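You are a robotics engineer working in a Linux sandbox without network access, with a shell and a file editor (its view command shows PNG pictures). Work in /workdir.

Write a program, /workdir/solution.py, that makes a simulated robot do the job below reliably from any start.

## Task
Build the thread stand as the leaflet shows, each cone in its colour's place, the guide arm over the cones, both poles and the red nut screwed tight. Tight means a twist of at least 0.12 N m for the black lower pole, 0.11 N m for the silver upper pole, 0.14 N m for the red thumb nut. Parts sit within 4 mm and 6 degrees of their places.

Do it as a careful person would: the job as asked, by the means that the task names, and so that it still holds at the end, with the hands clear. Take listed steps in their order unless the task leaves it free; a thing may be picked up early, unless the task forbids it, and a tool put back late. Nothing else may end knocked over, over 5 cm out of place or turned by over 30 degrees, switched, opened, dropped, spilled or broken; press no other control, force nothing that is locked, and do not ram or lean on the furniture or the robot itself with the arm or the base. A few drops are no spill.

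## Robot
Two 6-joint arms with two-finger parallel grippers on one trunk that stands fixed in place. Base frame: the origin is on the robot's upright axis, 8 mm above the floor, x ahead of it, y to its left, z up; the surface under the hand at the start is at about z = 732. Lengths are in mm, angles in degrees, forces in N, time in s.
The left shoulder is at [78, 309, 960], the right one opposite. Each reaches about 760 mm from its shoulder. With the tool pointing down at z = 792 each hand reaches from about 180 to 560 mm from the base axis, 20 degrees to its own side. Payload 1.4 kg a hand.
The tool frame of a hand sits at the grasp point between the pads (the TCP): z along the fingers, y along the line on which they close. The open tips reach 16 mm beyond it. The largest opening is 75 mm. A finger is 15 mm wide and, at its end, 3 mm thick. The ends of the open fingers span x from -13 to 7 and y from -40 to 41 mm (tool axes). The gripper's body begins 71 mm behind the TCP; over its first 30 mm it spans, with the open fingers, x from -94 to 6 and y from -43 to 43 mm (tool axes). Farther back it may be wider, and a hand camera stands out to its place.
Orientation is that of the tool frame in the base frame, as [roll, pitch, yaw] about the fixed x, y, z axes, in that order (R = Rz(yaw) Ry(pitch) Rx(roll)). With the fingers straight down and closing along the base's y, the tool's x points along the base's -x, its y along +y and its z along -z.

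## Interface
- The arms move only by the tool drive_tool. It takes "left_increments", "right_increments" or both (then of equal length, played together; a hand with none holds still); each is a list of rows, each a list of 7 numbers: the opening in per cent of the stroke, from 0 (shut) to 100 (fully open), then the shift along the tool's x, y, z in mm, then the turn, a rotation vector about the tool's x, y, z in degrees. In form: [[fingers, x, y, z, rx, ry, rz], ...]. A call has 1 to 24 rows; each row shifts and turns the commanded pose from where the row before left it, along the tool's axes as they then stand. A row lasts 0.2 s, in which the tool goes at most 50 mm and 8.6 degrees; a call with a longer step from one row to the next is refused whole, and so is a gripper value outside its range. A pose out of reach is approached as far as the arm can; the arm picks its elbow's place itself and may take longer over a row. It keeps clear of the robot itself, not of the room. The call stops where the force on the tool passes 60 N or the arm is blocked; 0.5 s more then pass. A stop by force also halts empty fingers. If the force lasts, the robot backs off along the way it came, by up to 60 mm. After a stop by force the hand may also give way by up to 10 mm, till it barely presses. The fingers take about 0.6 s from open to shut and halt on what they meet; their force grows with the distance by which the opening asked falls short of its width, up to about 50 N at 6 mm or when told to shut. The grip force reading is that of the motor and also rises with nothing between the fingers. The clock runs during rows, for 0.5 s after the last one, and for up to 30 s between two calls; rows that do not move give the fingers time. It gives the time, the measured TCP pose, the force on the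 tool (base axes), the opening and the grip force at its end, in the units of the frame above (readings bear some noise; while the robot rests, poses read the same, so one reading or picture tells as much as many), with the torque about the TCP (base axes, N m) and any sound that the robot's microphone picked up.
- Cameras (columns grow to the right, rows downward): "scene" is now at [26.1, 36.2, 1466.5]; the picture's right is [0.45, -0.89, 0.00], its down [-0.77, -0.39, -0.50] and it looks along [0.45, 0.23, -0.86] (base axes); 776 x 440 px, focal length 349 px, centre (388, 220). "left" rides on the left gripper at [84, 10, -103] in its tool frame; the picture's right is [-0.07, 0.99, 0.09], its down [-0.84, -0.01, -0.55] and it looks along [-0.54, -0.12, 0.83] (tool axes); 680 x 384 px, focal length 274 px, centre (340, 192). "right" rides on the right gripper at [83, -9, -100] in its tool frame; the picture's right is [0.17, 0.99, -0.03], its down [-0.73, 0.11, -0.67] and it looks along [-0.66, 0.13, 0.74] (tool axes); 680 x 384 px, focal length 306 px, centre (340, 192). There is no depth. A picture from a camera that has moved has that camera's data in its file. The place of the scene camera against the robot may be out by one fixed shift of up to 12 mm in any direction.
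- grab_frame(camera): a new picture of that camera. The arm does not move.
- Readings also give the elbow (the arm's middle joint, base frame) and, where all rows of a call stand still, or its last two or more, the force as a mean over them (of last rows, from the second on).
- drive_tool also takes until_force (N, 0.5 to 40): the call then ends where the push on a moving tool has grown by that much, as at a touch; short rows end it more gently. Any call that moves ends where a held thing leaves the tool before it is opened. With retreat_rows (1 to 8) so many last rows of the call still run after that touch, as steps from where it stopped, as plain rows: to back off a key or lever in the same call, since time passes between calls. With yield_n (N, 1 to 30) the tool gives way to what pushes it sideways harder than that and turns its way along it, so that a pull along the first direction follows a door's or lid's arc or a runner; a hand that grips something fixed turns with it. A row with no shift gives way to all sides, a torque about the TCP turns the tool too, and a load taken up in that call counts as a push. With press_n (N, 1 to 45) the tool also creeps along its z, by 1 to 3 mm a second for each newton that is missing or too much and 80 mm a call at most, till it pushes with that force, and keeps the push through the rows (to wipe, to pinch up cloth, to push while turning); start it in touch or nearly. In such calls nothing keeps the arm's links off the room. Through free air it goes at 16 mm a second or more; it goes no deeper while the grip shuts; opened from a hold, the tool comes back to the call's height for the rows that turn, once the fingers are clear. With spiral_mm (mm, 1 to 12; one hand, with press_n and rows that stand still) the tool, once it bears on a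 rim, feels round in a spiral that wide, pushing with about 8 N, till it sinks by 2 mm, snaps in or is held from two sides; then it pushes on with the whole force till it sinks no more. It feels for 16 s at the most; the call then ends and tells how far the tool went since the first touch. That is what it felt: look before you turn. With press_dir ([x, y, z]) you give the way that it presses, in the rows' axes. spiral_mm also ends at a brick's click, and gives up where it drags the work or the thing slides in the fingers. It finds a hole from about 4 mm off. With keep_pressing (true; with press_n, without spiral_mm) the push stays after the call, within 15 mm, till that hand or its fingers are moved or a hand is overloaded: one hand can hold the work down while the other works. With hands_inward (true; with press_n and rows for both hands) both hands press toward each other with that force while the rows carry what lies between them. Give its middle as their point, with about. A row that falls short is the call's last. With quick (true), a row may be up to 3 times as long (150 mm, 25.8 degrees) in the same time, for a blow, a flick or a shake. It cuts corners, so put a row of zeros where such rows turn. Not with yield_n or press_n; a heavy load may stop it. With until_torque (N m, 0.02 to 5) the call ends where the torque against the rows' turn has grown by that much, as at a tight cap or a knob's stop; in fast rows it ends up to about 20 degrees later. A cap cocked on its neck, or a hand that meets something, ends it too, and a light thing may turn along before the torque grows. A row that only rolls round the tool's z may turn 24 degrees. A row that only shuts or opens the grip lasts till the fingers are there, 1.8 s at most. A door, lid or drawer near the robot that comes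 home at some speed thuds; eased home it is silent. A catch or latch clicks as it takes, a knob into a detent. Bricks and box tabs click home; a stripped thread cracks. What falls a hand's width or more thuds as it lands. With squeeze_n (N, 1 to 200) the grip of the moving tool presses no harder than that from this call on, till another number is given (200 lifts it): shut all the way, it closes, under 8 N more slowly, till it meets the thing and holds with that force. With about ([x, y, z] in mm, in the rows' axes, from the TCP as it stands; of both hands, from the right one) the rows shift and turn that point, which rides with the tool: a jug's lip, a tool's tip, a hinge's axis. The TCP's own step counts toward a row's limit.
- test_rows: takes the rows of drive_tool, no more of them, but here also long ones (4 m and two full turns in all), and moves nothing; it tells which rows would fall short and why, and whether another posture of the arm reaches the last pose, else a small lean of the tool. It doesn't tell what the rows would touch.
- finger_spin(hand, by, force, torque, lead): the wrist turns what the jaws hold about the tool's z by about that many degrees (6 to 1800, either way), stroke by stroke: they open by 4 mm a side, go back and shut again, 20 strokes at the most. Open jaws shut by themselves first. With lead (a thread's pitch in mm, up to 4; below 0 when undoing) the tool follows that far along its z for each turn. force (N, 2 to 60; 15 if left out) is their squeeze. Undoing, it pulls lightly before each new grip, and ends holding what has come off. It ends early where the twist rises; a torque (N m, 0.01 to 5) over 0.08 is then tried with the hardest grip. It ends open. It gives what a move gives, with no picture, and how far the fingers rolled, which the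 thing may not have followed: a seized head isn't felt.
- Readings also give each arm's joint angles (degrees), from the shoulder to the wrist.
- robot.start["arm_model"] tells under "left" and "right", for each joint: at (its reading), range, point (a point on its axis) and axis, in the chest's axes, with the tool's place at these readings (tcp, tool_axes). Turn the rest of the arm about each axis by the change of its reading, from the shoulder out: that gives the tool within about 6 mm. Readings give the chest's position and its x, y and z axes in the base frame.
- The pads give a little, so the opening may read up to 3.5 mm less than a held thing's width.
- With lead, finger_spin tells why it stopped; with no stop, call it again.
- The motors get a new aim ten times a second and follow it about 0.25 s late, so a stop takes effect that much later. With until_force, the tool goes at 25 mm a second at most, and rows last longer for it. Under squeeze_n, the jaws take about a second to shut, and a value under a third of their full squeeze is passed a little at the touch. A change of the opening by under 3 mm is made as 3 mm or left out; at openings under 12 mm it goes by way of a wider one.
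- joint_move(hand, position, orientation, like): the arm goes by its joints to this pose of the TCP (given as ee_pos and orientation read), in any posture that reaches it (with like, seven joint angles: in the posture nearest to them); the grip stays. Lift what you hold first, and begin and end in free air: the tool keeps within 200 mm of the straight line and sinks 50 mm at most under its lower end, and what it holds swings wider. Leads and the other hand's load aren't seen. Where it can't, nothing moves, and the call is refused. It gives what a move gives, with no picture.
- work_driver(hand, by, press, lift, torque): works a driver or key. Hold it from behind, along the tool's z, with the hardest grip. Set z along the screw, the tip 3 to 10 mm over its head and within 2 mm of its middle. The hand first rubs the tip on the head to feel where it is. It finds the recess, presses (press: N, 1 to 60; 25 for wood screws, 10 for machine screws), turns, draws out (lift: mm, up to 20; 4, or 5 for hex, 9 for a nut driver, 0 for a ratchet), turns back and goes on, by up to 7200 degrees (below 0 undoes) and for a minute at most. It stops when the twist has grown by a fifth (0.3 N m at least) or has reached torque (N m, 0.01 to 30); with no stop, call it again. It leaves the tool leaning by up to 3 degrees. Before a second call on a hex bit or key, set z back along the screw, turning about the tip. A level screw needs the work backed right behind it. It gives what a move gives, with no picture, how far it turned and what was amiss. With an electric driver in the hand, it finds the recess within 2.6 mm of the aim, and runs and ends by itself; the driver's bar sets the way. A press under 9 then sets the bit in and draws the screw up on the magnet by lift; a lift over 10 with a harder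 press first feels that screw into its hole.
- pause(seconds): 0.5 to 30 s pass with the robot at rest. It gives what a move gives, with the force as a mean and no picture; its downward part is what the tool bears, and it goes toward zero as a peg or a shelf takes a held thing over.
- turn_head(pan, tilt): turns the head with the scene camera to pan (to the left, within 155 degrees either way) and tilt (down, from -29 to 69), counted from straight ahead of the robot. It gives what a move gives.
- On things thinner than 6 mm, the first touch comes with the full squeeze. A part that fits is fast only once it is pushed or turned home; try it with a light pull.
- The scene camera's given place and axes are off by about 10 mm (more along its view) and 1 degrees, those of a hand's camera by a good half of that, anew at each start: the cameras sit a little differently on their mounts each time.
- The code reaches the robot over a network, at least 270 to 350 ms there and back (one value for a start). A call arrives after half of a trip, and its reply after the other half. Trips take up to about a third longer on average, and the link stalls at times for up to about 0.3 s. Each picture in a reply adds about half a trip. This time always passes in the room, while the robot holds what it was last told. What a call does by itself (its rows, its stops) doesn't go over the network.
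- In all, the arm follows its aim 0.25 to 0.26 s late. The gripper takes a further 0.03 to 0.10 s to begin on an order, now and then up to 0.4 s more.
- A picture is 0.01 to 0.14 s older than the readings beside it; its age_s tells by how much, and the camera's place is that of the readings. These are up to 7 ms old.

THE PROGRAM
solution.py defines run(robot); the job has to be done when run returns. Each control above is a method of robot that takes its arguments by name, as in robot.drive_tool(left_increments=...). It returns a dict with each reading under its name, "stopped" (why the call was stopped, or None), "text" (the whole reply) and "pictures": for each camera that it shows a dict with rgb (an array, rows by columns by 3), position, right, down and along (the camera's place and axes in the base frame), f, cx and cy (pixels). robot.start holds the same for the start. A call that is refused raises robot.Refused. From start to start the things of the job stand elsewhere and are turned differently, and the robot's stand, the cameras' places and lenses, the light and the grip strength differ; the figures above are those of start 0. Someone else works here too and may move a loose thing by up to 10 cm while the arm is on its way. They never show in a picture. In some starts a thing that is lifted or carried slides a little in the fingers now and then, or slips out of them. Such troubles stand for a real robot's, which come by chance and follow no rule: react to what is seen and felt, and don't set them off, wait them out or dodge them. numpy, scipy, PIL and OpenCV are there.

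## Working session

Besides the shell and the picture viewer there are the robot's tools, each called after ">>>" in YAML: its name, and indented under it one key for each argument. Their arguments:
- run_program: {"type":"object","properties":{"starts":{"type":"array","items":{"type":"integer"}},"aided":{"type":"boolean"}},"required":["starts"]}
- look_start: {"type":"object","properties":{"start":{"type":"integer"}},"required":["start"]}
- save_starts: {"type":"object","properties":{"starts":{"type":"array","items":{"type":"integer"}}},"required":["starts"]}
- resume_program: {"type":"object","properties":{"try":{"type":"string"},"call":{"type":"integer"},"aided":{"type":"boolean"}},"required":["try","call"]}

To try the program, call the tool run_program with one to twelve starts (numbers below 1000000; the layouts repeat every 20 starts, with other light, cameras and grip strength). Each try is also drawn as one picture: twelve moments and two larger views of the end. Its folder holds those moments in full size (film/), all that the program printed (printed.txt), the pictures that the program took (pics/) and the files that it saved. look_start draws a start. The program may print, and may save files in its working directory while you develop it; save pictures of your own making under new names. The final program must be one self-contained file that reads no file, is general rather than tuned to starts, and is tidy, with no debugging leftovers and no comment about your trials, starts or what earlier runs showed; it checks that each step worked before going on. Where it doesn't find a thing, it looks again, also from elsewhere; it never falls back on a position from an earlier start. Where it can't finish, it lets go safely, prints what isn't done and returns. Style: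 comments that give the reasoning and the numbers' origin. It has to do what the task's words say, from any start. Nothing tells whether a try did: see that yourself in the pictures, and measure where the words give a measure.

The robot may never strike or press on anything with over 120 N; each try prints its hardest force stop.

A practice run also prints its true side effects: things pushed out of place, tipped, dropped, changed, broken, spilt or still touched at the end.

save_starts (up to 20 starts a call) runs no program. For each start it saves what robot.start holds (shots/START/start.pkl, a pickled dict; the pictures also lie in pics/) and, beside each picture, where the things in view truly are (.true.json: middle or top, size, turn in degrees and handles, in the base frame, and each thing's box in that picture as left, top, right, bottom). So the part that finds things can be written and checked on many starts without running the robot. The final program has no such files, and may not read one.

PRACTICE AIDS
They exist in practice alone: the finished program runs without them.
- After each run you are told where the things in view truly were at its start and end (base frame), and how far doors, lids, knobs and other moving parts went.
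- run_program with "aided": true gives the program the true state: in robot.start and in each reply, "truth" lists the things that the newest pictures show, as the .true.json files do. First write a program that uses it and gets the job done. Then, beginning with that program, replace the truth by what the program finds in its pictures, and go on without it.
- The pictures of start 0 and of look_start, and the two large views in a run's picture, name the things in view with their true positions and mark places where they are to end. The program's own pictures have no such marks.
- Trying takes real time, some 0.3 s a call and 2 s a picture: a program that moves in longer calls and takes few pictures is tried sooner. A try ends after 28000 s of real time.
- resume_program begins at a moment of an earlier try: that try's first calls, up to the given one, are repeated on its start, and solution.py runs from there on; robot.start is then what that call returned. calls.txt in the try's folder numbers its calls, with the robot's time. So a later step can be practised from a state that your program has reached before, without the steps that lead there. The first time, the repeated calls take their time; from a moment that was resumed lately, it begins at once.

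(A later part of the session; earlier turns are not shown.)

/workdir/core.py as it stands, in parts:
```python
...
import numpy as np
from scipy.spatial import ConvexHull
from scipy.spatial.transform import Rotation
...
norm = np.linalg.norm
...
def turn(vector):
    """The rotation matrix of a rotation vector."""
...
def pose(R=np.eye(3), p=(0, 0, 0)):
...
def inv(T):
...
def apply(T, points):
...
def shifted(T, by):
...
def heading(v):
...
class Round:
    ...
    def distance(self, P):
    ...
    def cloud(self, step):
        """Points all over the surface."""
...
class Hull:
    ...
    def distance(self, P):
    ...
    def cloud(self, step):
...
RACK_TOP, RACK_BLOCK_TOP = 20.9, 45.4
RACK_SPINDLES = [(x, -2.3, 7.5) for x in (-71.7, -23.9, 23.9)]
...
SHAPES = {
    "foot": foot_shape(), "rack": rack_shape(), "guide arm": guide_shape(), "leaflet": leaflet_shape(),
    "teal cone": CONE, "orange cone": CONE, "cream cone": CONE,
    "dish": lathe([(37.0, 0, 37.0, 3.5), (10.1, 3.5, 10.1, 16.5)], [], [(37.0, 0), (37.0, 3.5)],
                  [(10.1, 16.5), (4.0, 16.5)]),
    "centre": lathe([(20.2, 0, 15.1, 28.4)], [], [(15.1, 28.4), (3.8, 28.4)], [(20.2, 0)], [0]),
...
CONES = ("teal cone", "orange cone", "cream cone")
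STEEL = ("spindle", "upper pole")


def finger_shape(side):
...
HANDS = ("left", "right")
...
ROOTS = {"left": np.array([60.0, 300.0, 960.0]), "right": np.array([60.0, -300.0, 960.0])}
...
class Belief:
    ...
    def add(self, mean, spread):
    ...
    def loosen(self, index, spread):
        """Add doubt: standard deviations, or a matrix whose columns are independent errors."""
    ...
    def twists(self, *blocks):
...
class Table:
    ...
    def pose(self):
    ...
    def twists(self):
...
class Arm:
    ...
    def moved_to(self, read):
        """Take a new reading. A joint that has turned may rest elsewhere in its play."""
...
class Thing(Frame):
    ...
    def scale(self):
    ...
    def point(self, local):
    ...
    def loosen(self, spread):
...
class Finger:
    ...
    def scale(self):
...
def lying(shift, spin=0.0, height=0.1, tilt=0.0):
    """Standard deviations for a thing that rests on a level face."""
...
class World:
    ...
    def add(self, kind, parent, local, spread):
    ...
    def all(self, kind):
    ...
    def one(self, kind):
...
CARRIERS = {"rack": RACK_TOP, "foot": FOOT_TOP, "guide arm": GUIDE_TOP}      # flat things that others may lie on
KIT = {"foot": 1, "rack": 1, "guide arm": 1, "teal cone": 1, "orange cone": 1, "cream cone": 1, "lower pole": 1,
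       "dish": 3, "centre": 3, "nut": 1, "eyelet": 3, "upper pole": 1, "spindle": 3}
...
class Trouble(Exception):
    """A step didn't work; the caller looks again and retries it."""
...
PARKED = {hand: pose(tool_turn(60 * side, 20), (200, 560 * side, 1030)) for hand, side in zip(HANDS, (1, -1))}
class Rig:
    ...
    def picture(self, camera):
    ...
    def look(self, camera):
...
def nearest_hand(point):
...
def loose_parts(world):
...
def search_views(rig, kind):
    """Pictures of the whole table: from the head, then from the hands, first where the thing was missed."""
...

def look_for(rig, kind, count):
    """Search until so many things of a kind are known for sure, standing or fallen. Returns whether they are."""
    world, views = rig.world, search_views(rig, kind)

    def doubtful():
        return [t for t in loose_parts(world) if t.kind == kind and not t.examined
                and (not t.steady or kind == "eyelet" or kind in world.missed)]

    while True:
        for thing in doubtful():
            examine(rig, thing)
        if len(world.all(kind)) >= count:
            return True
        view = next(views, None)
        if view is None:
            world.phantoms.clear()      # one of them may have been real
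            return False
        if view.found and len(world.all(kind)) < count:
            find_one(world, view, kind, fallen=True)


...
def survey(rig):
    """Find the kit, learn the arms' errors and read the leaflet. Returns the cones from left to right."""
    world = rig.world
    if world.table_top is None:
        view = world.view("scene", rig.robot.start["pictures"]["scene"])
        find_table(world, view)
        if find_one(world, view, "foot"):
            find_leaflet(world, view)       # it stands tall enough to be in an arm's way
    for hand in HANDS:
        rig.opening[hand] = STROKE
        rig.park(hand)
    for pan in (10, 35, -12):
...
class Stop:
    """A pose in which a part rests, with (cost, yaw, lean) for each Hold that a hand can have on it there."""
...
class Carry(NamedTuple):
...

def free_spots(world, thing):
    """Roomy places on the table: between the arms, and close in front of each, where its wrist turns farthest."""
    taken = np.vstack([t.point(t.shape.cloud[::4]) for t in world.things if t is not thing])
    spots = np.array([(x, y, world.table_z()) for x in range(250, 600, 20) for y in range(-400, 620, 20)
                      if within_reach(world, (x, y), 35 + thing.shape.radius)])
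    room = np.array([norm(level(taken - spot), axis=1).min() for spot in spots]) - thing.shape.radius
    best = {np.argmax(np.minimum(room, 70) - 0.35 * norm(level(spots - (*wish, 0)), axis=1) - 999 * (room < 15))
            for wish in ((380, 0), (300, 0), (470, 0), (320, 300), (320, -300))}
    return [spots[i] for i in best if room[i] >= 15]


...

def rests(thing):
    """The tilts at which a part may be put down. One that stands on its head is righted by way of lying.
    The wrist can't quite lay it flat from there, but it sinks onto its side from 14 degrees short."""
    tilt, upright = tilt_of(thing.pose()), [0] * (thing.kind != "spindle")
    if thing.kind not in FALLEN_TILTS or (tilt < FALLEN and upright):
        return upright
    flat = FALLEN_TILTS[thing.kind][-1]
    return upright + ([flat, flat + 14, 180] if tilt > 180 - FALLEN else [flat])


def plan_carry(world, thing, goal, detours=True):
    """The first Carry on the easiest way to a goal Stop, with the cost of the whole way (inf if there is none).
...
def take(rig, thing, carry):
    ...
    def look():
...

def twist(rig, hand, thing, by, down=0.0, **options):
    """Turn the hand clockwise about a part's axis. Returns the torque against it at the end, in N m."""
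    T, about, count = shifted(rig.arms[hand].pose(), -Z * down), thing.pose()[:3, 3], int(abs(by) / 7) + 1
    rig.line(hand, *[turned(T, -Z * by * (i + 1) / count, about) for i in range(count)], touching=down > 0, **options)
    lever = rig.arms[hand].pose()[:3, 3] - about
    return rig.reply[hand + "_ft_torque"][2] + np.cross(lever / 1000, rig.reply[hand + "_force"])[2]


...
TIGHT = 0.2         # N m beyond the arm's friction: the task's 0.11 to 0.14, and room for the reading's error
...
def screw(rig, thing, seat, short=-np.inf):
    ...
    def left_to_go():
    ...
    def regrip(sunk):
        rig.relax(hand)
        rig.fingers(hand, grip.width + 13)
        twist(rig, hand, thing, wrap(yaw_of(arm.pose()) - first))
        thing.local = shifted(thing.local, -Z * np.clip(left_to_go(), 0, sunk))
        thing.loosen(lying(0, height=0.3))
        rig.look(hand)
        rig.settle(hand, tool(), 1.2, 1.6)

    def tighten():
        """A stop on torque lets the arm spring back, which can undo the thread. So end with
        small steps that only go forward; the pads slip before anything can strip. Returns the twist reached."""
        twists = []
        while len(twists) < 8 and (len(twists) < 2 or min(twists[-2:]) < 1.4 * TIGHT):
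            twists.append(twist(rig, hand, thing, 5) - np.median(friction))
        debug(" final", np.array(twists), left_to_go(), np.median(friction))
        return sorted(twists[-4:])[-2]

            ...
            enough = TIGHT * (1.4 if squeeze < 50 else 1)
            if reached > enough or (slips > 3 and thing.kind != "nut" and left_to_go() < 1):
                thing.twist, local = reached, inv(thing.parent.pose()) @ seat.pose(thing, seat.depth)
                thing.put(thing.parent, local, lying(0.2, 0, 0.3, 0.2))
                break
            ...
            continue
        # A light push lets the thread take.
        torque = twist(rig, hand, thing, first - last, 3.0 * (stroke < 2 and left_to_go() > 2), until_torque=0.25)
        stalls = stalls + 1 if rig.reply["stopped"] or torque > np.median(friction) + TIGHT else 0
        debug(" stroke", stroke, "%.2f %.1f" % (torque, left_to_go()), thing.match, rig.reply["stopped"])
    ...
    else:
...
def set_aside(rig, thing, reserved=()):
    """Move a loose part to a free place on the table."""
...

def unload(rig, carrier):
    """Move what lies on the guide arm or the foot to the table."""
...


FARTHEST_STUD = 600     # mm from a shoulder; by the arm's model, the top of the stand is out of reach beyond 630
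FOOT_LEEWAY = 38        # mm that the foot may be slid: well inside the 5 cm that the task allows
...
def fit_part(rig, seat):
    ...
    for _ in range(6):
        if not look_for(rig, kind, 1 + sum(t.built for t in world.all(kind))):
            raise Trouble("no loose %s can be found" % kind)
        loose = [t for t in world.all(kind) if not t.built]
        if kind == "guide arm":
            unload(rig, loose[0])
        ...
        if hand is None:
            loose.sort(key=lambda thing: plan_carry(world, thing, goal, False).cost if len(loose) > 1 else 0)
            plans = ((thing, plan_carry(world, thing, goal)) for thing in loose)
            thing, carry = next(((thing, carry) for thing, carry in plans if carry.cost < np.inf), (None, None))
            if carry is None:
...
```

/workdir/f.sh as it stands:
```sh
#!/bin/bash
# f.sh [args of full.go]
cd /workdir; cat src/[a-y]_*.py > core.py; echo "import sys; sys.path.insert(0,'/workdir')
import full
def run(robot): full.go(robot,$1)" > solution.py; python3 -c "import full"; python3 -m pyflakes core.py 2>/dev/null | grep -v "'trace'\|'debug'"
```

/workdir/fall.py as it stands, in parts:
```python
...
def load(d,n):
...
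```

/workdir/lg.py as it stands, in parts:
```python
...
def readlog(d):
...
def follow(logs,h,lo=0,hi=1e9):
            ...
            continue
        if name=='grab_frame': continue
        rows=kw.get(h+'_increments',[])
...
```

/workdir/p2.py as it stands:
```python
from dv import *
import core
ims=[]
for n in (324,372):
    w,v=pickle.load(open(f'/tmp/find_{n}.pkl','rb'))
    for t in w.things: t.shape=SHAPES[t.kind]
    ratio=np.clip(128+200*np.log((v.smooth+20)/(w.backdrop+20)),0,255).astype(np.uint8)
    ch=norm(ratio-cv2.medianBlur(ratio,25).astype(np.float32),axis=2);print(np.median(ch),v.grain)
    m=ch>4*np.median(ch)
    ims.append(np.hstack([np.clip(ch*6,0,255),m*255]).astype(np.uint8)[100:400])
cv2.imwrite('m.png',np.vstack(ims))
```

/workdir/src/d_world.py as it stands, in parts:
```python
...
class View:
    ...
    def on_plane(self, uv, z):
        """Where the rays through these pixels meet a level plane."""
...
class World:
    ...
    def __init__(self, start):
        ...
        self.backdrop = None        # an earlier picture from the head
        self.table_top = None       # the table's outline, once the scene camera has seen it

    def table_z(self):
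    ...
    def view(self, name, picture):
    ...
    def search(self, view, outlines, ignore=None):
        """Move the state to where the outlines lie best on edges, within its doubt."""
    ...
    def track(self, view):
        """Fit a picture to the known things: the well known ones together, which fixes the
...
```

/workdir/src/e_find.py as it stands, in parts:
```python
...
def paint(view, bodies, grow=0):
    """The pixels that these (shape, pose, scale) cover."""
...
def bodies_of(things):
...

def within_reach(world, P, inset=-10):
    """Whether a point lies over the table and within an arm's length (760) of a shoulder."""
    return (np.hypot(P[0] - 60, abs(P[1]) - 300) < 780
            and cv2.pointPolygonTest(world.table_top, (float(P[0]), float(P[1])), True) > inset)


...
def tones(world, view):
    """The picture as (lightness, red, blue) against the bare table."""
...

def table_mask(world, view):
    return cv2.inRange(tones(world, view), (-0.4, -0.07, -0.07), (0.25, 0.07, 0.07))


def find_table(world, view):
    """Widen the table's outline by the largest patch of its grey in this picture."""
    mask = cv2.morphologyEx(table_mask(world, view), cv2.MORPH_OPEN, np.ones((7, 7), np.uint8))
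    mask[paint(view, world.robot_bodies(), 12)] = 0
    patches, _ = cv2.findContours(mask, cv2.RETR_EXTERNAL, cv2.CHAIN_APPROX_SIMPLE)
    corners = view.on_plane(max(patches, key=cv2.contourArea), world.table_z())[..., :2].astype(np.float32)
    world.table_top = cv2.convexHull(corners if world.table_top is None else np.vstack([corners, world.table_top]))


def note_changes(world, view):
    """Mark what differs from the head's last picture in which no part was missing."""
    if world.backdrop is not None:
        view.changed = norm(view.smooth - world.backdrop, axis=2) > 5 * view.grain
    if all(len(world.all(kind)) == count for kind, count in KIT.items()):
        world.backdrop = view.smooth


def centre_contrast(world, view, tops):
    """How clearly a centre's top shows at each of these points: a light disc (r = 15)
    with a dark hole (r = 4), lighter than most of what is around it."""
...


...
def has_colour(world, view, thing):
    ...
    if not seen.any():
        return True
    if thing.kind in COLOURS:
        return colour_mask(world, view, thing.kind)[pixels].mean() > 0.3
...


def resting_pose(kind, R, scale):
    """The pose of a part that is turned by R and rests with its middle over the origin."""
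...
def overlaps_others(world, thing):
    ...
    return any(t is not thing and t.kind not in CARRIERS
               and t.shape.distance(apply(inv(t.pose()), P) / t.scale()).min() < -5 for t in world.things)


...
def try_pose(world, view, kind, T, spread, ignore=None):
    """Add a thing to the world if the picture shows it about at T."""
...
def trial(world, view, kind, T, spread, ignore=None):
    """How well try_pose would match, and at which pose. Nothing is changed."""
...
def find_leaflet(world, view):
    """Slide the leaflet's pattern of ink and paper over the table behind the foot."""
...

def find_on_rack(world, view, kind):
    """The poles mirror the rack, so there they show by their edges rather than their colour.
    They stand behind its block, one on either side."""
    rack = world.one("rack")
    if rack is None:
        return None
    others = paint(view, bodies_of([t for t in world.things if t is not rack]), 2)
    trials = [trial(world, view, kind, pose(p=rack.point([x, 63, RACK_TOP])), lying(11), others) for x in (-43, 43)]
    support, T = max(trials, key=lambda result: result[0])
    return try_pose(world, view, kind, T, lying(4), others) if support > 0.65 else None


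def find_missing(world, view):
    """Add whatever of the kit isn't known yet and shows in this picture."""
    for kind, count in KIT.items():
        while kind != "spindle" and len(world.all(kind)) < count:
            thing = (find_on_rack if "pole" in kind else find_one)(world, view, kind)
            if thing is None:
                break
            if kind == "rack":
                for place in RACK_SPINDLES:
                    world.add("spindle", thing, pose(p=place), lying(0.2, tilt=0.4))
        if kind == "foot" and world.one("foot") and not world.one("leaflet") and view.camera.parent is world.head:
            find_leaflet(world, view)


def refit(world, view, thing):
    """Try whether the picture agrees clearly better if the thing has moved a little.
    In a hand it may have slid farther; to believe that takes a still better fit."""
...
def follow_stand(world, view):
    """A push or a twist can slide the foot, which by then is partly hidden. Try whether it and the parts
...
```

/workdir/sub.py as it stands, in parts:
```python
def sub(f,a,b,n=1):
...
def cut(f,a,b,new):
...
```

View /workdir/m.png

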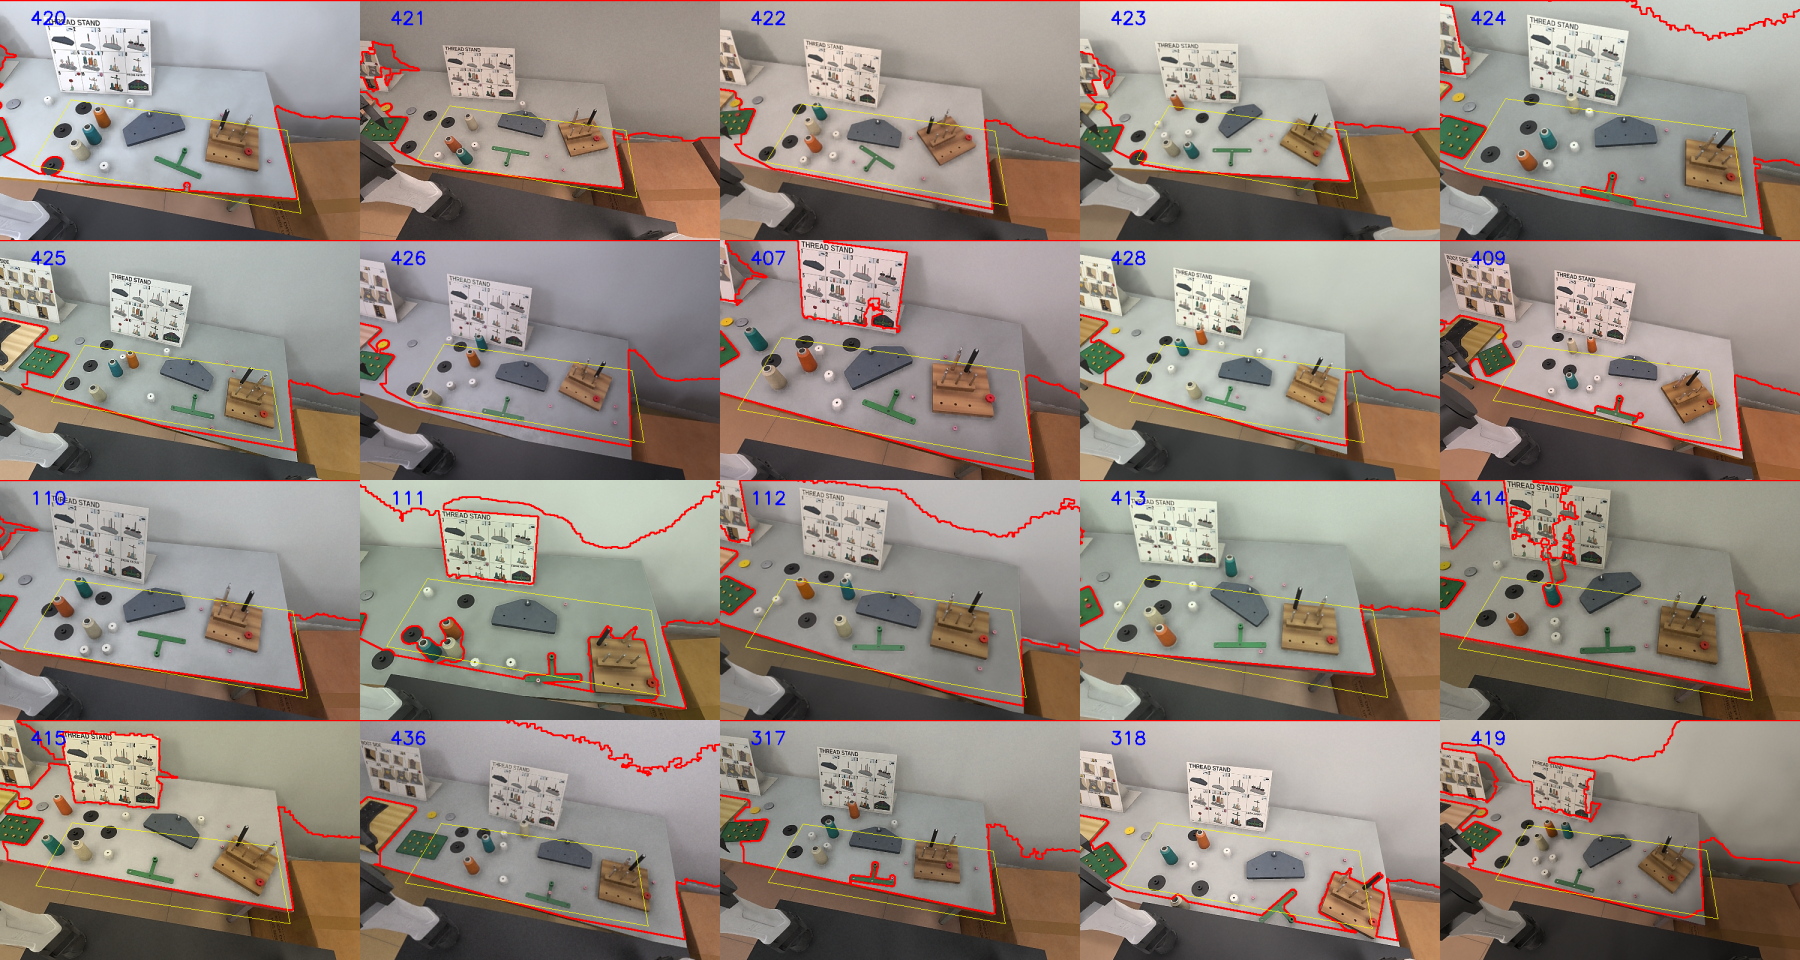

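```bash
cd /workdir; cp -r src src_bak7; cat sub.py; cat > p.py <<'E'
from sub import *
sub('d','''        self.table_top = None       # the table's outline, once the scene camera has seen it
''','''        self.table_patches = []     # outlines of where the head has seen the table's grey
''')
sub('e','''def within_reach(world, P, inset=-10):
    """Whether a point lies over the table and within an arm's length (760) of a shoulder."""
    return (np.hypot(P[0] - 60, abs(P[1]) - 300) < 780
            and cv2.pointPolygonTest(world.table_top, (float(P[0]), float(P[1])), True) > inset)
''','''def depth_in(outline, P):
    return cv2.pointPolygonTest(outline, (float(P[0]), float(P[1])), True)


def within_reach(world, P):
    """Whether a point may be over the table, and is within an arm's length (760) of a shoulder."""
    return (np.hypot(P[0] - 60, abs(P[1]) - 300) < 780
            and depth_in(cv2.convexHull(np.vstack(world.table_patches)), P) > -10)
''')
sub('e','''    """Widen the table's outline by the largest patch of its grey in this picture."""
    mask = cv2.morphologyEx(table_mask(world, view), cv2.MORPH_OPEN, np.ones((7, 7), np.uint8))
''','''    """Note the largest patch of the table's grey in this picture. Behind, it may run on into the wall."""
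    mask = cv2.inRange(tones(world, view), (-0.4, -0.07, -0.07), (0.3, 0.07, 0.07))
    mask[paint(view, bodies_of(world.things), 2)] = 255
    mask = cv2.morphologyEx(mask, cv2.MORPH_OPEN, np.ones((7, 7), np.uint8))
''')
sub('e','''    corners = view.on_plane(max(patches, key=cv2.contourArea), world.table_z())[..., :2].astype(np.float32)
    world.table_top = cv2.convexHull(corners if world.table_top is None else np.vstack([corners, world.table_top]))
''','''    corners = cv2.approxPolyDP(max(patches, key=cv2.contourArea), 1, True)
    world.table_patches.append(view.on_plane(corners, world.table_z())[..., :2].astype(np.float32))
''')
sub('e','''def table_mask(world, view):
    return cv2.inRange(tones(world, view), (-0.4, -0.07, -0.07), (0.25, 0.07, 0.07))


''','')
sub('g','    if world.table_top is None:','    if not world.table_patches:')
sub('h','''                      if within_reach(world, (x, y), 35 + thing.shape.radius)])''',
'''                      if max(depth_in(patch, (x, y)) for patch in world.table_patches) > 30 + thing.shape.radius])''')
E
python3 p.py; grep -n "table_top\|table_mask" src/*; ./f.sh; cat > p.py <<'E'
from lg import *
import re
seen=set()
for d in sorted(glob.glob('runs/0[23]*_start*'))[::-1]:
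    s=int(d.split('start')[1])
    if s%20 in seen or not os.path.exists(d+'/d/out.txt') or int(d[5:8])<27: continue
    m=re.search(r'(\d+) == done 3 ',open(d+'/d/out.txt').read())
    if not m: continue
    seen.add(s%20);_,rig,_=pickle.load(open(f'{d}/d/ck_{m[1]}.pkl','rb'));w=rig.world;w.table_patches=[]
    for t in w.things: t.shape=SHAPES[t.kind]
    for n,name,kw,r in readlog(d[5:])[1:12]:
        if 'scene' in r['pictures']:
            p=r['pictures']['scene'];p['rgb']=cv2.imread(d+'/'+p['rgb'])[...,::-1];find_table(w,w.view('scene',p))
    print(s,*['%s %s'%(k[:4],[tuple(x[:2].astype(int).tolist()) for x in free_spots(w,w.one(k))]) for k in ('lower pole','spindle')],len(free_spots(w,w.one('dish'))),len(free_spots(w,w.one('eyelet'))))
E
python3 p.py
```

```text
def sub(f,a,b,n=1):
    if '/' not in f and not f.endswith('.py'):
        import glob; f=glob.glob(f'/workdir/src/{f}_*.py')[0]
    s=open(f).read(); assert a in s,(f,a); assert n!=1 or s.count(a)==1,('many',f,a); open(f,'w').write(s.replace(a,b))
def cut(f,a,b,new):
    "replace from marker a up to (not including) marker b (None: end)"
    if '/' not in f and not f.endswith('.py'):
        import glob; f=glob.glob(f'/workdir/src/{f}_*.py')[0]
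    s=open(f).read(); i=s.index(a); j=len(s) if b is None else s.index(b,i+1); open(f,'w').write(s[:i]+new+s[j:])
436 lowe [(390, 60), (370, 100), (590, -340), (430, 160)] spin [(310, -80), (390, 60), (370, 100), (410, 260)] 4 5
428 lowe [] spin [(330, -20), (310, -140)] 2 4
426 lowe [] spin [] 1 3
425 lowe [(590, -320), (590, -380)] spin [(590, -300), (590, -380)] 2 5
424 lowe [(330, 160), (390, -100)] spin [(390, -100), (370, 20), (310, 220)] 3 4
423 lowe [] spin [] 2 4
422 lowe [(330, -240)] spin [(310, -240), (370, -20)] 4 5
421 lowe [] spin [(370, -240)] 4 4
420 lowe [] spin [(330, 220)] 2 5
419 lowe [] spin [(430, 40), (490, 320)] 5 5
415 lowe [] spin [] 3 5
414 lowe [] spin [(450, 0)] 2 4
413 lowe [] spin [] 0 3
409 lowe [] spin [(330, -160), (410, 580)] 2 3
407 lowe [] spin [(310, -300), (370, 400), (310, -240)] 4 4
318 lowe [(510, -400), (590, -240)] spin [(490, -200), (510, -400)] 3 3
317 lowe [] spin [(570, -280)] 2 4
```

```bash
cd /workdir; cp p.py p2.py; cat > p.py <<'E'
from sub import *
cut('h','def free_spots','def rests','''def free_poses(world, thing, R):
    """Roomy poses on the table: between the arms, and close in front of each, where its wrist turns farthest.
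    R is the part's turn as the nearer arm sees it."""
    others = KDTree(np.vstack([t.point(t.shape.cloud)[:, :2] for t in world.things if t is not thing]))
    own, options = thing.shape.cloud[::len(thing.shape.cloud) // 80 + 1] * thing.scale(), []
    for spot in itertools.product(range(250, 600, 20), range(-400, 620, 20), [world.table_z()]):
        if max(depth_in(patch, spot) for patch in world.table_patches) > 25 + thing.shape.radius:
            away = turn(Z * heading(spot - ROOTS[nearest_hand(spot)]))
            T = shifted(resting_pose(thing.kind, away @ R, thing.scale()), spot)
            room = others.query(apply(T, own)[:, :2])[0].min()
            options += [(min(room, 70), T)] * int(room > 18)
    best = {np.argmax([room - 0.35 * norm(T[:2, 3] - wish) for room, T in options])
            for wish in ((380, 0), (300, 0), (470, 0), (320, 300), (320, -300)) if options}
    return [options[i][1] for i in best]


def table_stops(world, thing, tilts, only=None, reserved=()):
    """Stops on the bare table, with the part's top tilted so far away from the arm or toward it."""
    return [Stop(world, thing, T, 30, only, reserved) for tilt in tilts
            for spin in ((0, -90, 90, 180) if thing.kind == "guide arm" else (0, 180) if tilt % 180 else (0,))
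            for T in free_poses(world, thing, turn(Z * spin) @ turn(Y * tilt))]


''')
sub('a','import ConvexHull','import ConvexHull, KDTree')
# screwing
sub('i','''def twist(rig, hand, thing, by, down=0.0, **options):
    """Turn the hand clockwise about a part's axis. Returns the torque against it at the end, in N m."""
    T, about, count = shifted(rig.arms[hand].pose(), -Z * down), thing.pose()[:3, 3], int(abs(by) / 7) + 1
''','''def twist(rig, hand, thing, by, down=0.0, step=7.0, **options):
    """Turn the hand clockwise about a part's axis. Returns the torque against it at the end, in N m."""
    T, about, count = shifted(rig.arms[hand].pose(), -Z * down), thing.pose()[:3, 3], int(abs(by) / step) + 1
''')
sub('i','''        twists = []
        while len(twists) < 8 and (len(twists) < 2 or min(twists[-2:]) < 1.4 * TIGHT):
''','''        twists = []
        while len(twists) < 8 and (len(twists) < 2 or sorted(twists[-4:])[-2] < 1.4 * TIGHT):
''')
sub('i','''        # A light push lets the thread take.
        torque = twist(rig, hand, thing, first - last, 3.0 * (stroke < 2 and left_to_go() > 2), until_torque=0.25)
''','''        # A light push lets the thread take. Toward its end go slower, or the late stop would drag the foot round.
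        push, step = 3.0 * (stroke < 2 and left_to_go() > 2), 2.5 if stalls else 4.3 if left_to_go() < 1.3 else 7
        torque = twist(rig, hand, thing, first - last, push, step, until_torque=0.25)
''')
sub('i','''        thing.loosen(lying(0, height=0.3))
        rig.look(hand)
''','''        if stalls:
            follow_stand(rig.world, rig.picture("scene"))
        thing.loosen(lying(0, height=1.5 if stalls and left_to_go() > 1.5 else 0.3))
        rig.look(hand)
''')
E
python3 p.py; ./f.sh; sed -i "s/^    print(s,.*/    t0=time.time();print(s,*[len(free_poses(w,w.one(k),turn(Y*a))) for k,a in (('lower pole',0),('lower pole',90),('spindle',90),('dish',0),('teal cone',0),('eyelet',0))],[T[:2,3].astype(int).tolist() for T in free_poses(w,w.one('spindle'),turn(Y*90))],'%.1f'%(time.time()-t0))/" p2.py; python3 p2.py
```

```text
436 4 3 3 4 4 5 [[318, 283], [269, -132], [330, -73]] 0.5
428 3 2 4 2 2 4 [[295, 38], [269, -132], [293, -57], [523, -63]] 0.2
426 2 0 1 2 2 4 [[264, -201]] 0.1
425 4 2 3 2 3 5 [[284, -166], [286, 149], [306, 129]] 0.2
424 4 3 4 5 5 5 [[352, 34], [328, -109], [325, -145], [262, 218]] 0.5
423 1 0 1 4 1 4 [[328, -91]] 0.1
422 4 2 4 5 4 5 [[295, 38], [275, 58], [348, -90], [259, -252]] 0.2
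421 5 5 5 2 4 5 [[314, 36], [309, 111], [319, -249], [389, -51], [427, -48]] 0.2
420 4 4 4 3 2 5 [[466, 29], [279, 234], [485, 28], [405, 87]] 0.4
419 5 4 5 5 5 5 [[287, -131], [377, 317], [407, 50], [426, 49], [349, -54]] 0.4
415 2 2 2 2 1 5 [[364, -108], [388, 33]] 0.2
414 3 0 4 2 3 4 [[316, -316], [318, 233], [445, -49], [407, 32]] 0.2
413 2 4 2 0 0 3 [[356, -283], [376, -282]] 0.1
409 2 2 3 3 2 4 [[368, 529], [284, -183], [285, -166]] 0.2
407 5 4 4 4 3 4 [[256, -300], [464, 48], [310, -75], [318, 366]] 0.4
318 2 3 3 3 3 3 [[499, -389], [285, -166], [519, -227]] 0.2
317 2 4 3 2 3 5 [[337, -283], [377, -265], [537, -263]] 0.1
```

```bash
cd /workdir; cat > p.py <<'E'
from sub import *
cut('e','def note_changes','def centre_contrast','''def note_changes(world, view):
    """Mark what has turned up since the head's last picture in which no part was missing."""
    if world.backdrop is not None:
        before, bare = world.backdrop
        view.changed = bare & (norm(view.smooth - before, axis=2) > 5 * view.grain)
    if all(len(world.all(kind)) == count for kind, count in KIT.items()):
        world.backdrop = view.smooth, ~paint(view, bodies_of([t for t in world.things if t.kind not in CARRIERS]), 2)


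''')
cut('e','def find_on_rack','def refit','''def find_on_rack(world, view, kind):
    """Standing rods mirror the rack, so there they show by their edges rather than their colour.
    The poles stand behind its block, one on either side; a spindle can drop back into its hole."""
    rack = world.one("rack")
    if rack is None:
        return None
    places, doubt = (RACK_SPINDLES, 0.5) if kind == "spindle" else ([(x, 63, RACK_TOP) for x in (-43, 43)], 11)
    others = paint(view, bodies_of([t for t in world.things if t is not rack]), 2)
    trials = [trial(world, view, kind, pose(p=rack.point(place)), lying(doubt), others) for place in places]
    support, T = max(trials, key=lambda result: result[0])
    return try_pose(world, view, kind, T, lying(0.36 * doubt), others) if support > 0.65 else None


def find_missing(world, view):
    """Add whatever of the kit isn't known yet and shows in this picture."""
    for kind, count in KIT.items():
        while len(world.all(kind)) < count:
            thing = (find_on_rack if kind in RODS else find_one)(world, view, kind)
            if thing is None:
                break
            if kind == "rack":
                for place in RACK_SPINDLES:
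                    world.add("spindle", thing, pose(p=place), lying(0.2, tilt=0.4))
        if kind == "foot" and world.one("foot") and not world.one("leaflet") and view.camera.parent is world.head:
            find_leaflet(world, view)


''')
sub('b','STEEL = ("spindle", "upper pole")\n','STEEL = ("spindle", "upper pole")\nRODS = (*STEEL, "lower pole")\n')
sub('e','''               and t.shape.distance(apply(inv(t.pose()), P) / t.scale()).min() < -5 for t in world.things)''',
'''               and (t.shape.distance(apply(inv(t.pose()), P) / t.scale()).min() < -5
                    or norm(t.point(t.shape.middle) - P.mean(0)) < 6) for t in world.things)''')
sub('g','''def look_for(rig, kind, count):
    """Search until so many things of a kind are known for sure, standing or fallen. Returns whether they are."""
    world, views = rig.world, search_views(rig, kind)
''','''def look_for(rig, kind):
    """Search until all things of a kind are known for sure, standing or fallen, or all the table has been seen."""
    world, views, count = rig.world, search_views(rig, kind), KIT[kind]
''')
sub('g','''            return True
        view = next(views, None)''','''            return
        view = next(views, None)''')
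sub('g','''may have been real
            return False''','''may have been real
            return''')
sub('g','''    for kind, count in KIT.items():
        look_for(rig, kind, count)''','''    for kind in KIT:
        look_for(rig, kind)''')
sub('j','''        if not look_for(rig, kind, 1 + sum(t.built for t in world.all(kind))):
            raise Trouble("no loose %s can be found" % kind)
        loose = [t for t in world.all(kind) if not t.built]
''','''        look_for(rig, kind)
        loose = [t for t in world.all(kind) if not t.built]
        if not loose:
            raise Trouble("no loose %s can be found" % kind)
''')
sub('j','''            loose.sort(key=lambda thing: plan_carry(world, thing, goal, False).cost if len(loose) > 1 else 0)
''','''            loose.sort(key=lambda thing: plan_carry(world, thing, goal, False).cost if len(loose) > 1 else 0)
            loose.sort(key=lambda thing: not touches(thing, world.one("foot")))     # it would be in the others' way
''')
cut('j','def unload','FARTHEST_STUD','''def touches(thing, carrier):
    return carrier.shape.distance(apply(inv(carrier.pose()), thing.point(thing.shape.cloud))).min() < 2


def unload(rig, carrier):
    """Move what lies on the guide arm or the foot to the table."""
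    for thing in loose_parts(rig.world):
        if thing in rig.world.things and thing.kind not in CARRIERS and touches(thing, carrier):
            set_aside(rig, thing)


''')
E
python3 p.py; ./f.sh; cat mock.py; cat > p.py <<'E'
from lg import *
import re
ims=[]
def scene(d,L,n):
    r=[r for k,name,kw,r in L if k==n][-1];p=dict(r['pictures']['scene']);p['rgb']=cv2.imread(d+'/'+p['rgb'])[...,::-1];return p
for d in sorted(glob.glob('runs/031*'))+['runs/030_start416']:
    L=readlog(d[5:]);txt=open(d+'/d/out.txt').read();S=[k for k,name,kw,r in L if name=='grab_frame' and kw['camera']=='scene']
    cks=[int(x) for x in re.findall(r'(\d+) == done',txt)]
    for m in re.finditer(r'(\d+) (DROP spindle|!!.*left the tool)',txt):
        n=int(m[1]);a=max(k for k in S if k<n);b=min(k for k in S if k>n)
        _,rig,_=pickle.load(open(f'{d}/d/ck_{max(c for c in cks if c<n)}.pkl','rb'));w=rig.world
        for t in w.things: t.shape=SHAPES[t.kind]
        for h in HANDS: w.arms[h].moved_to(PARKED[h])
        va=w.view('scene',scene(d,L,a));w.track(va);w.backdrop=va.smooth,~paint(va,bodies_of([t for t in w.things if t.kind not in CARRIERS]),2)
        vb=w.view('scene',scene(d,L,b));note_changes(w,vb)
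        im=vb.rgb[...,::-1].astype(np.uint8).copy();im[vb.changed]=(0,0,255)
        cv2.putText(im,'%s %d'%(d[-3:],b),(330,140),0,.5,(255,0,0),1);ims.append(cv2.resize(im[120:330,320:620],None,fx=1.4,fy=1.4))
ims+=[ims[0]*0]*(-len(ims)%4)
cv2.imwrite('m.png',np.vstack([np.hstack(ims[i:i+4]) for i in range(0,len(ims),4)]))
E
python3 p.py
```

```text
"""re-run the program that made a run on its logged replies (same code => same calls)"""
import pickle,cv2
class Done(BaseException): pass
class Mock:
    class Refused(Exception): pass
    def __init__(s,d):
        s.d=d;f=open(f'/workdir/runs/{d}/d/log.pkl','rb');s.L=[]
        while True:
            try: s.L.append(pickle.load(f))
            except EOFError: break
        s.i=0;s.n=s.L[0][0];s.start=s.load(s.L[0][3])
    def load(s,r):
        r=dict(r);r['pictures']={c:dict(p,rgb=cv2.imread(f'/workdir/runs/{s.d}/'+p['rgb'])[...,::-1]) for c,p in r['pictures'].items()};return r
    def __getattr__(s,name):
        def f(**kw):
            s.i+=1
            if s.i>=len(s.L): raise Done('end')
            s.n,nm,k,r=s.L[s.i]
            if nm!=name or k.get('camera')!=kw.get('camera'): raise Done(('diverged',s.n,nm,name))
            return s.load(r)
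        return f
```

View /workdir/m.png

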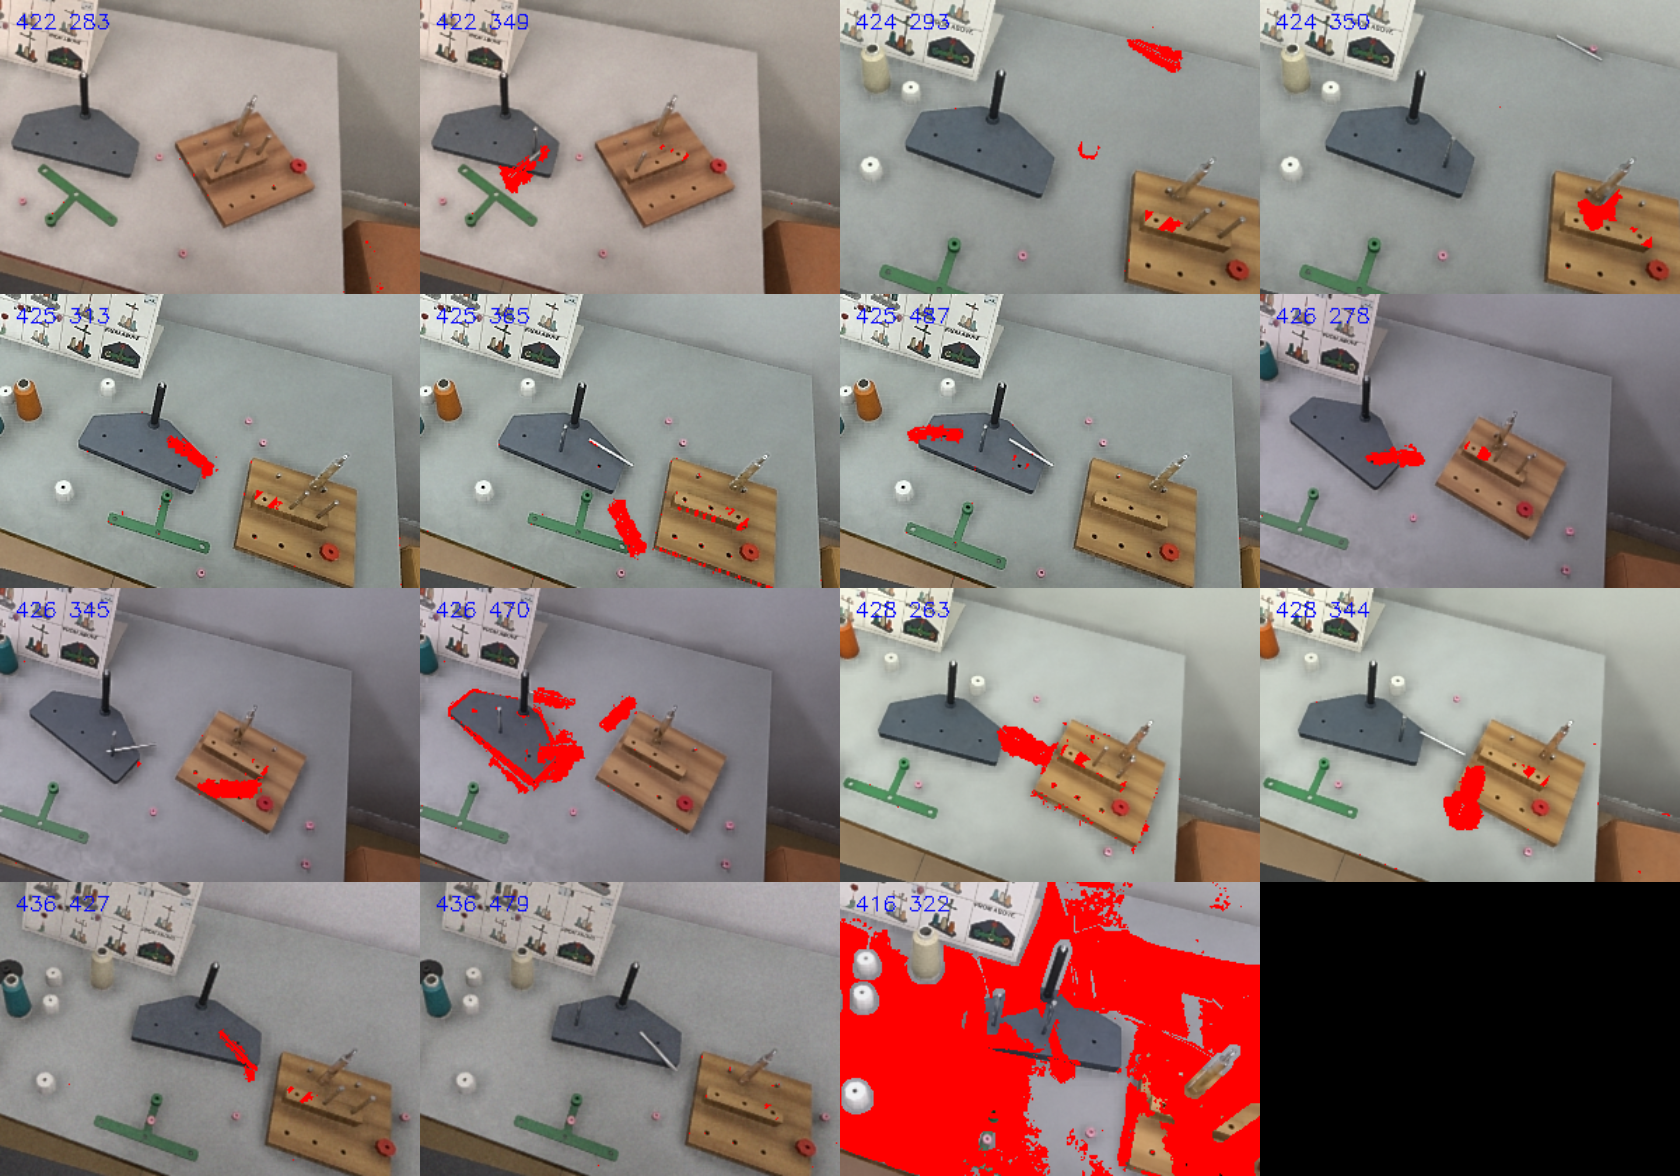

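```bash
cd /workdir; python3 - <<'E'
s=open('p.py').read()
s=s.replace("im[vb.changed]=(0,0,255)","""l=np.log(vb.smooth.min(2)+4);la=np.log(va.smooth.min(2)+4);K=np.ones((5,5),np.uint8);th=cv2.morphologyEx(l,cv2.MORPH_TOPHAT,K);ta=cv2.morphologyEx(la,cv2.MORPH_TOPHAT,K);to=tones(w,vb);g=(th>0.1)&(to[...,0]>-0.15)&(np.abs(to[...,1:]).max(2)<0.2);im[g]=(255,0,0);im[g&(th-cv2.dilate(ta,np.ones((3,3)))>0.06)]=(0,0,255)""")
open('p.py','w').write(s)
E
python3 p.py
```

```text
(no output)
```

View /workdir/m.png

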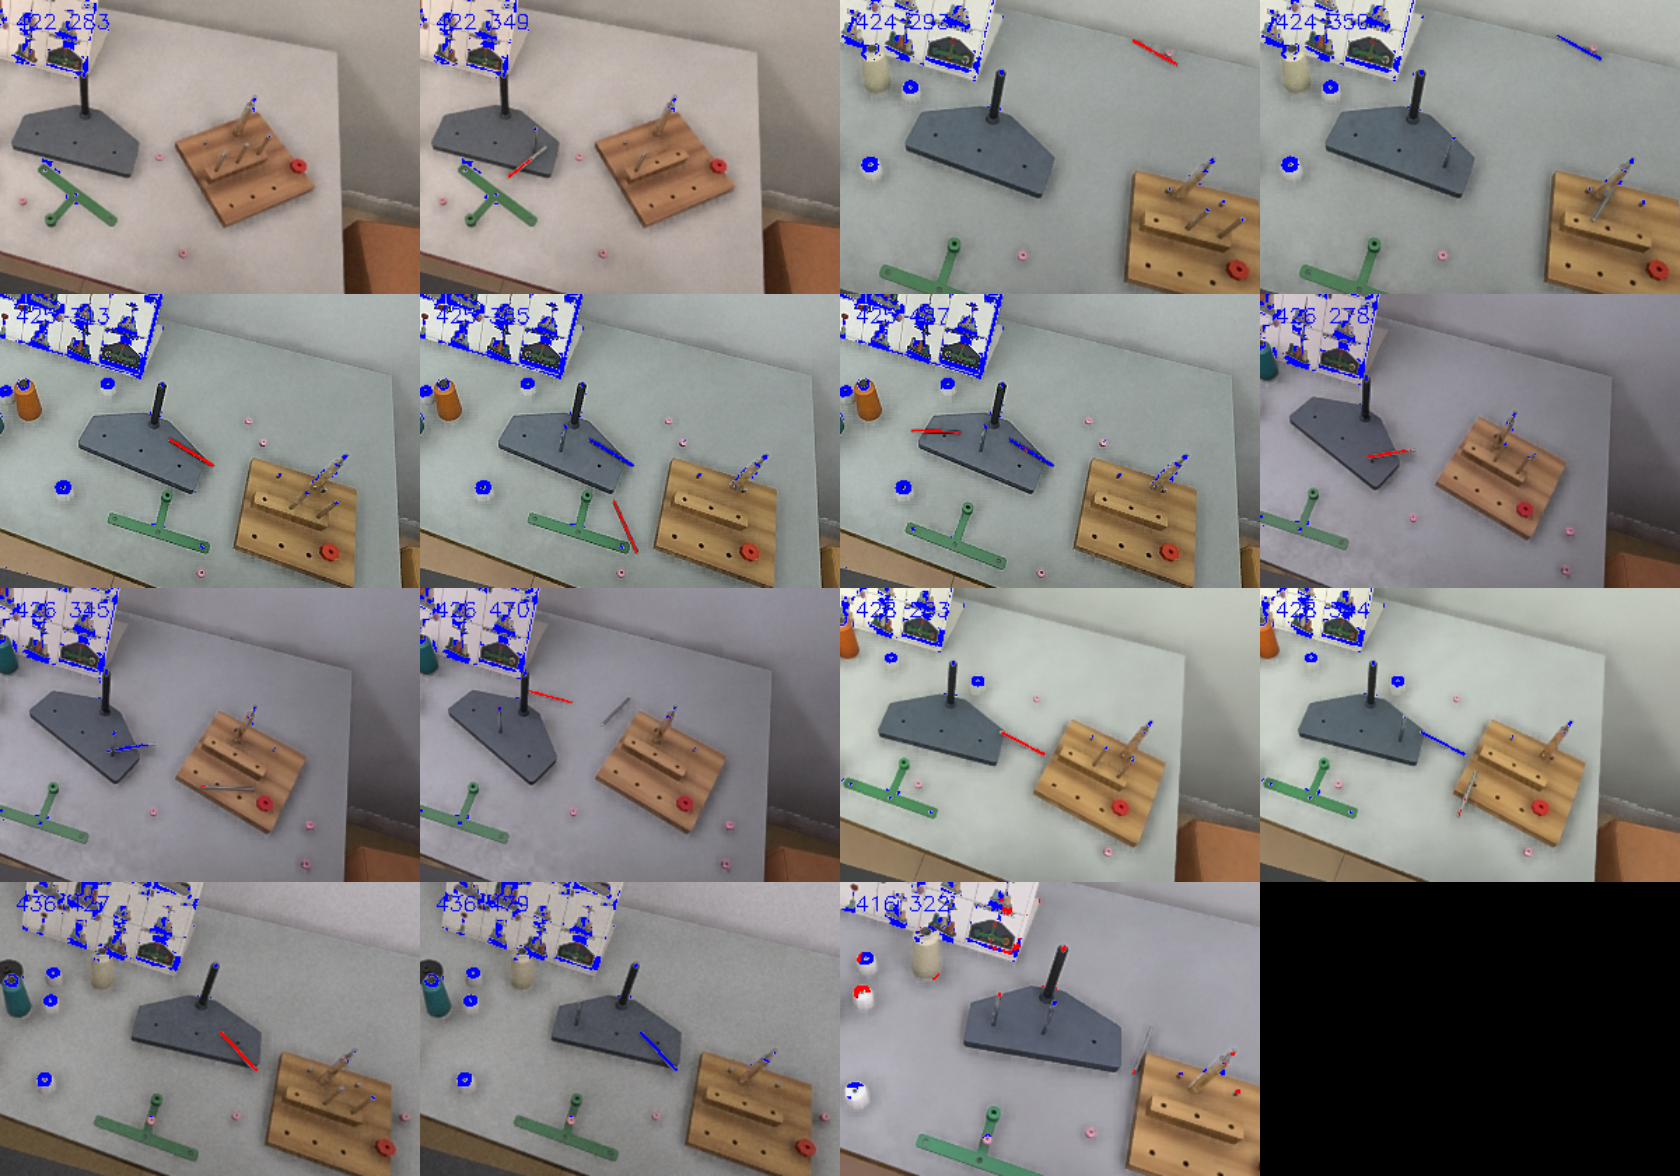

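```bash
cd /workdir; python3 - <<'E'
import re
s=open('p.py').read()
s=re.sub(r"l=np.log\(vb.*","""D=np.clip(128+100*np.log((vb.smooth+8)/(va.smooth+8)),0,255).astype(np.uint8);hp=norm(D-cv2.medianBlur(D,9).astype(float),axis=2);im=np.clip((D[...,::-1]-128.)*3+128,0,255).astype(np.uint8).copy()""",s)
s=s.replace("+['runs/030_start416']","").replace("ims+=[ims","ims=[ims[i] for i in (1,3,5,8,9,10,11,12)];ims+=[ims").replace("im[120:330,320:620],None,fx=1.4,fy=1.4","im[170:330,350:570],None,fx=2,fy=2")
open('p.py','w').write(s)
E
python3 p.py
```

```text
(no output)
```

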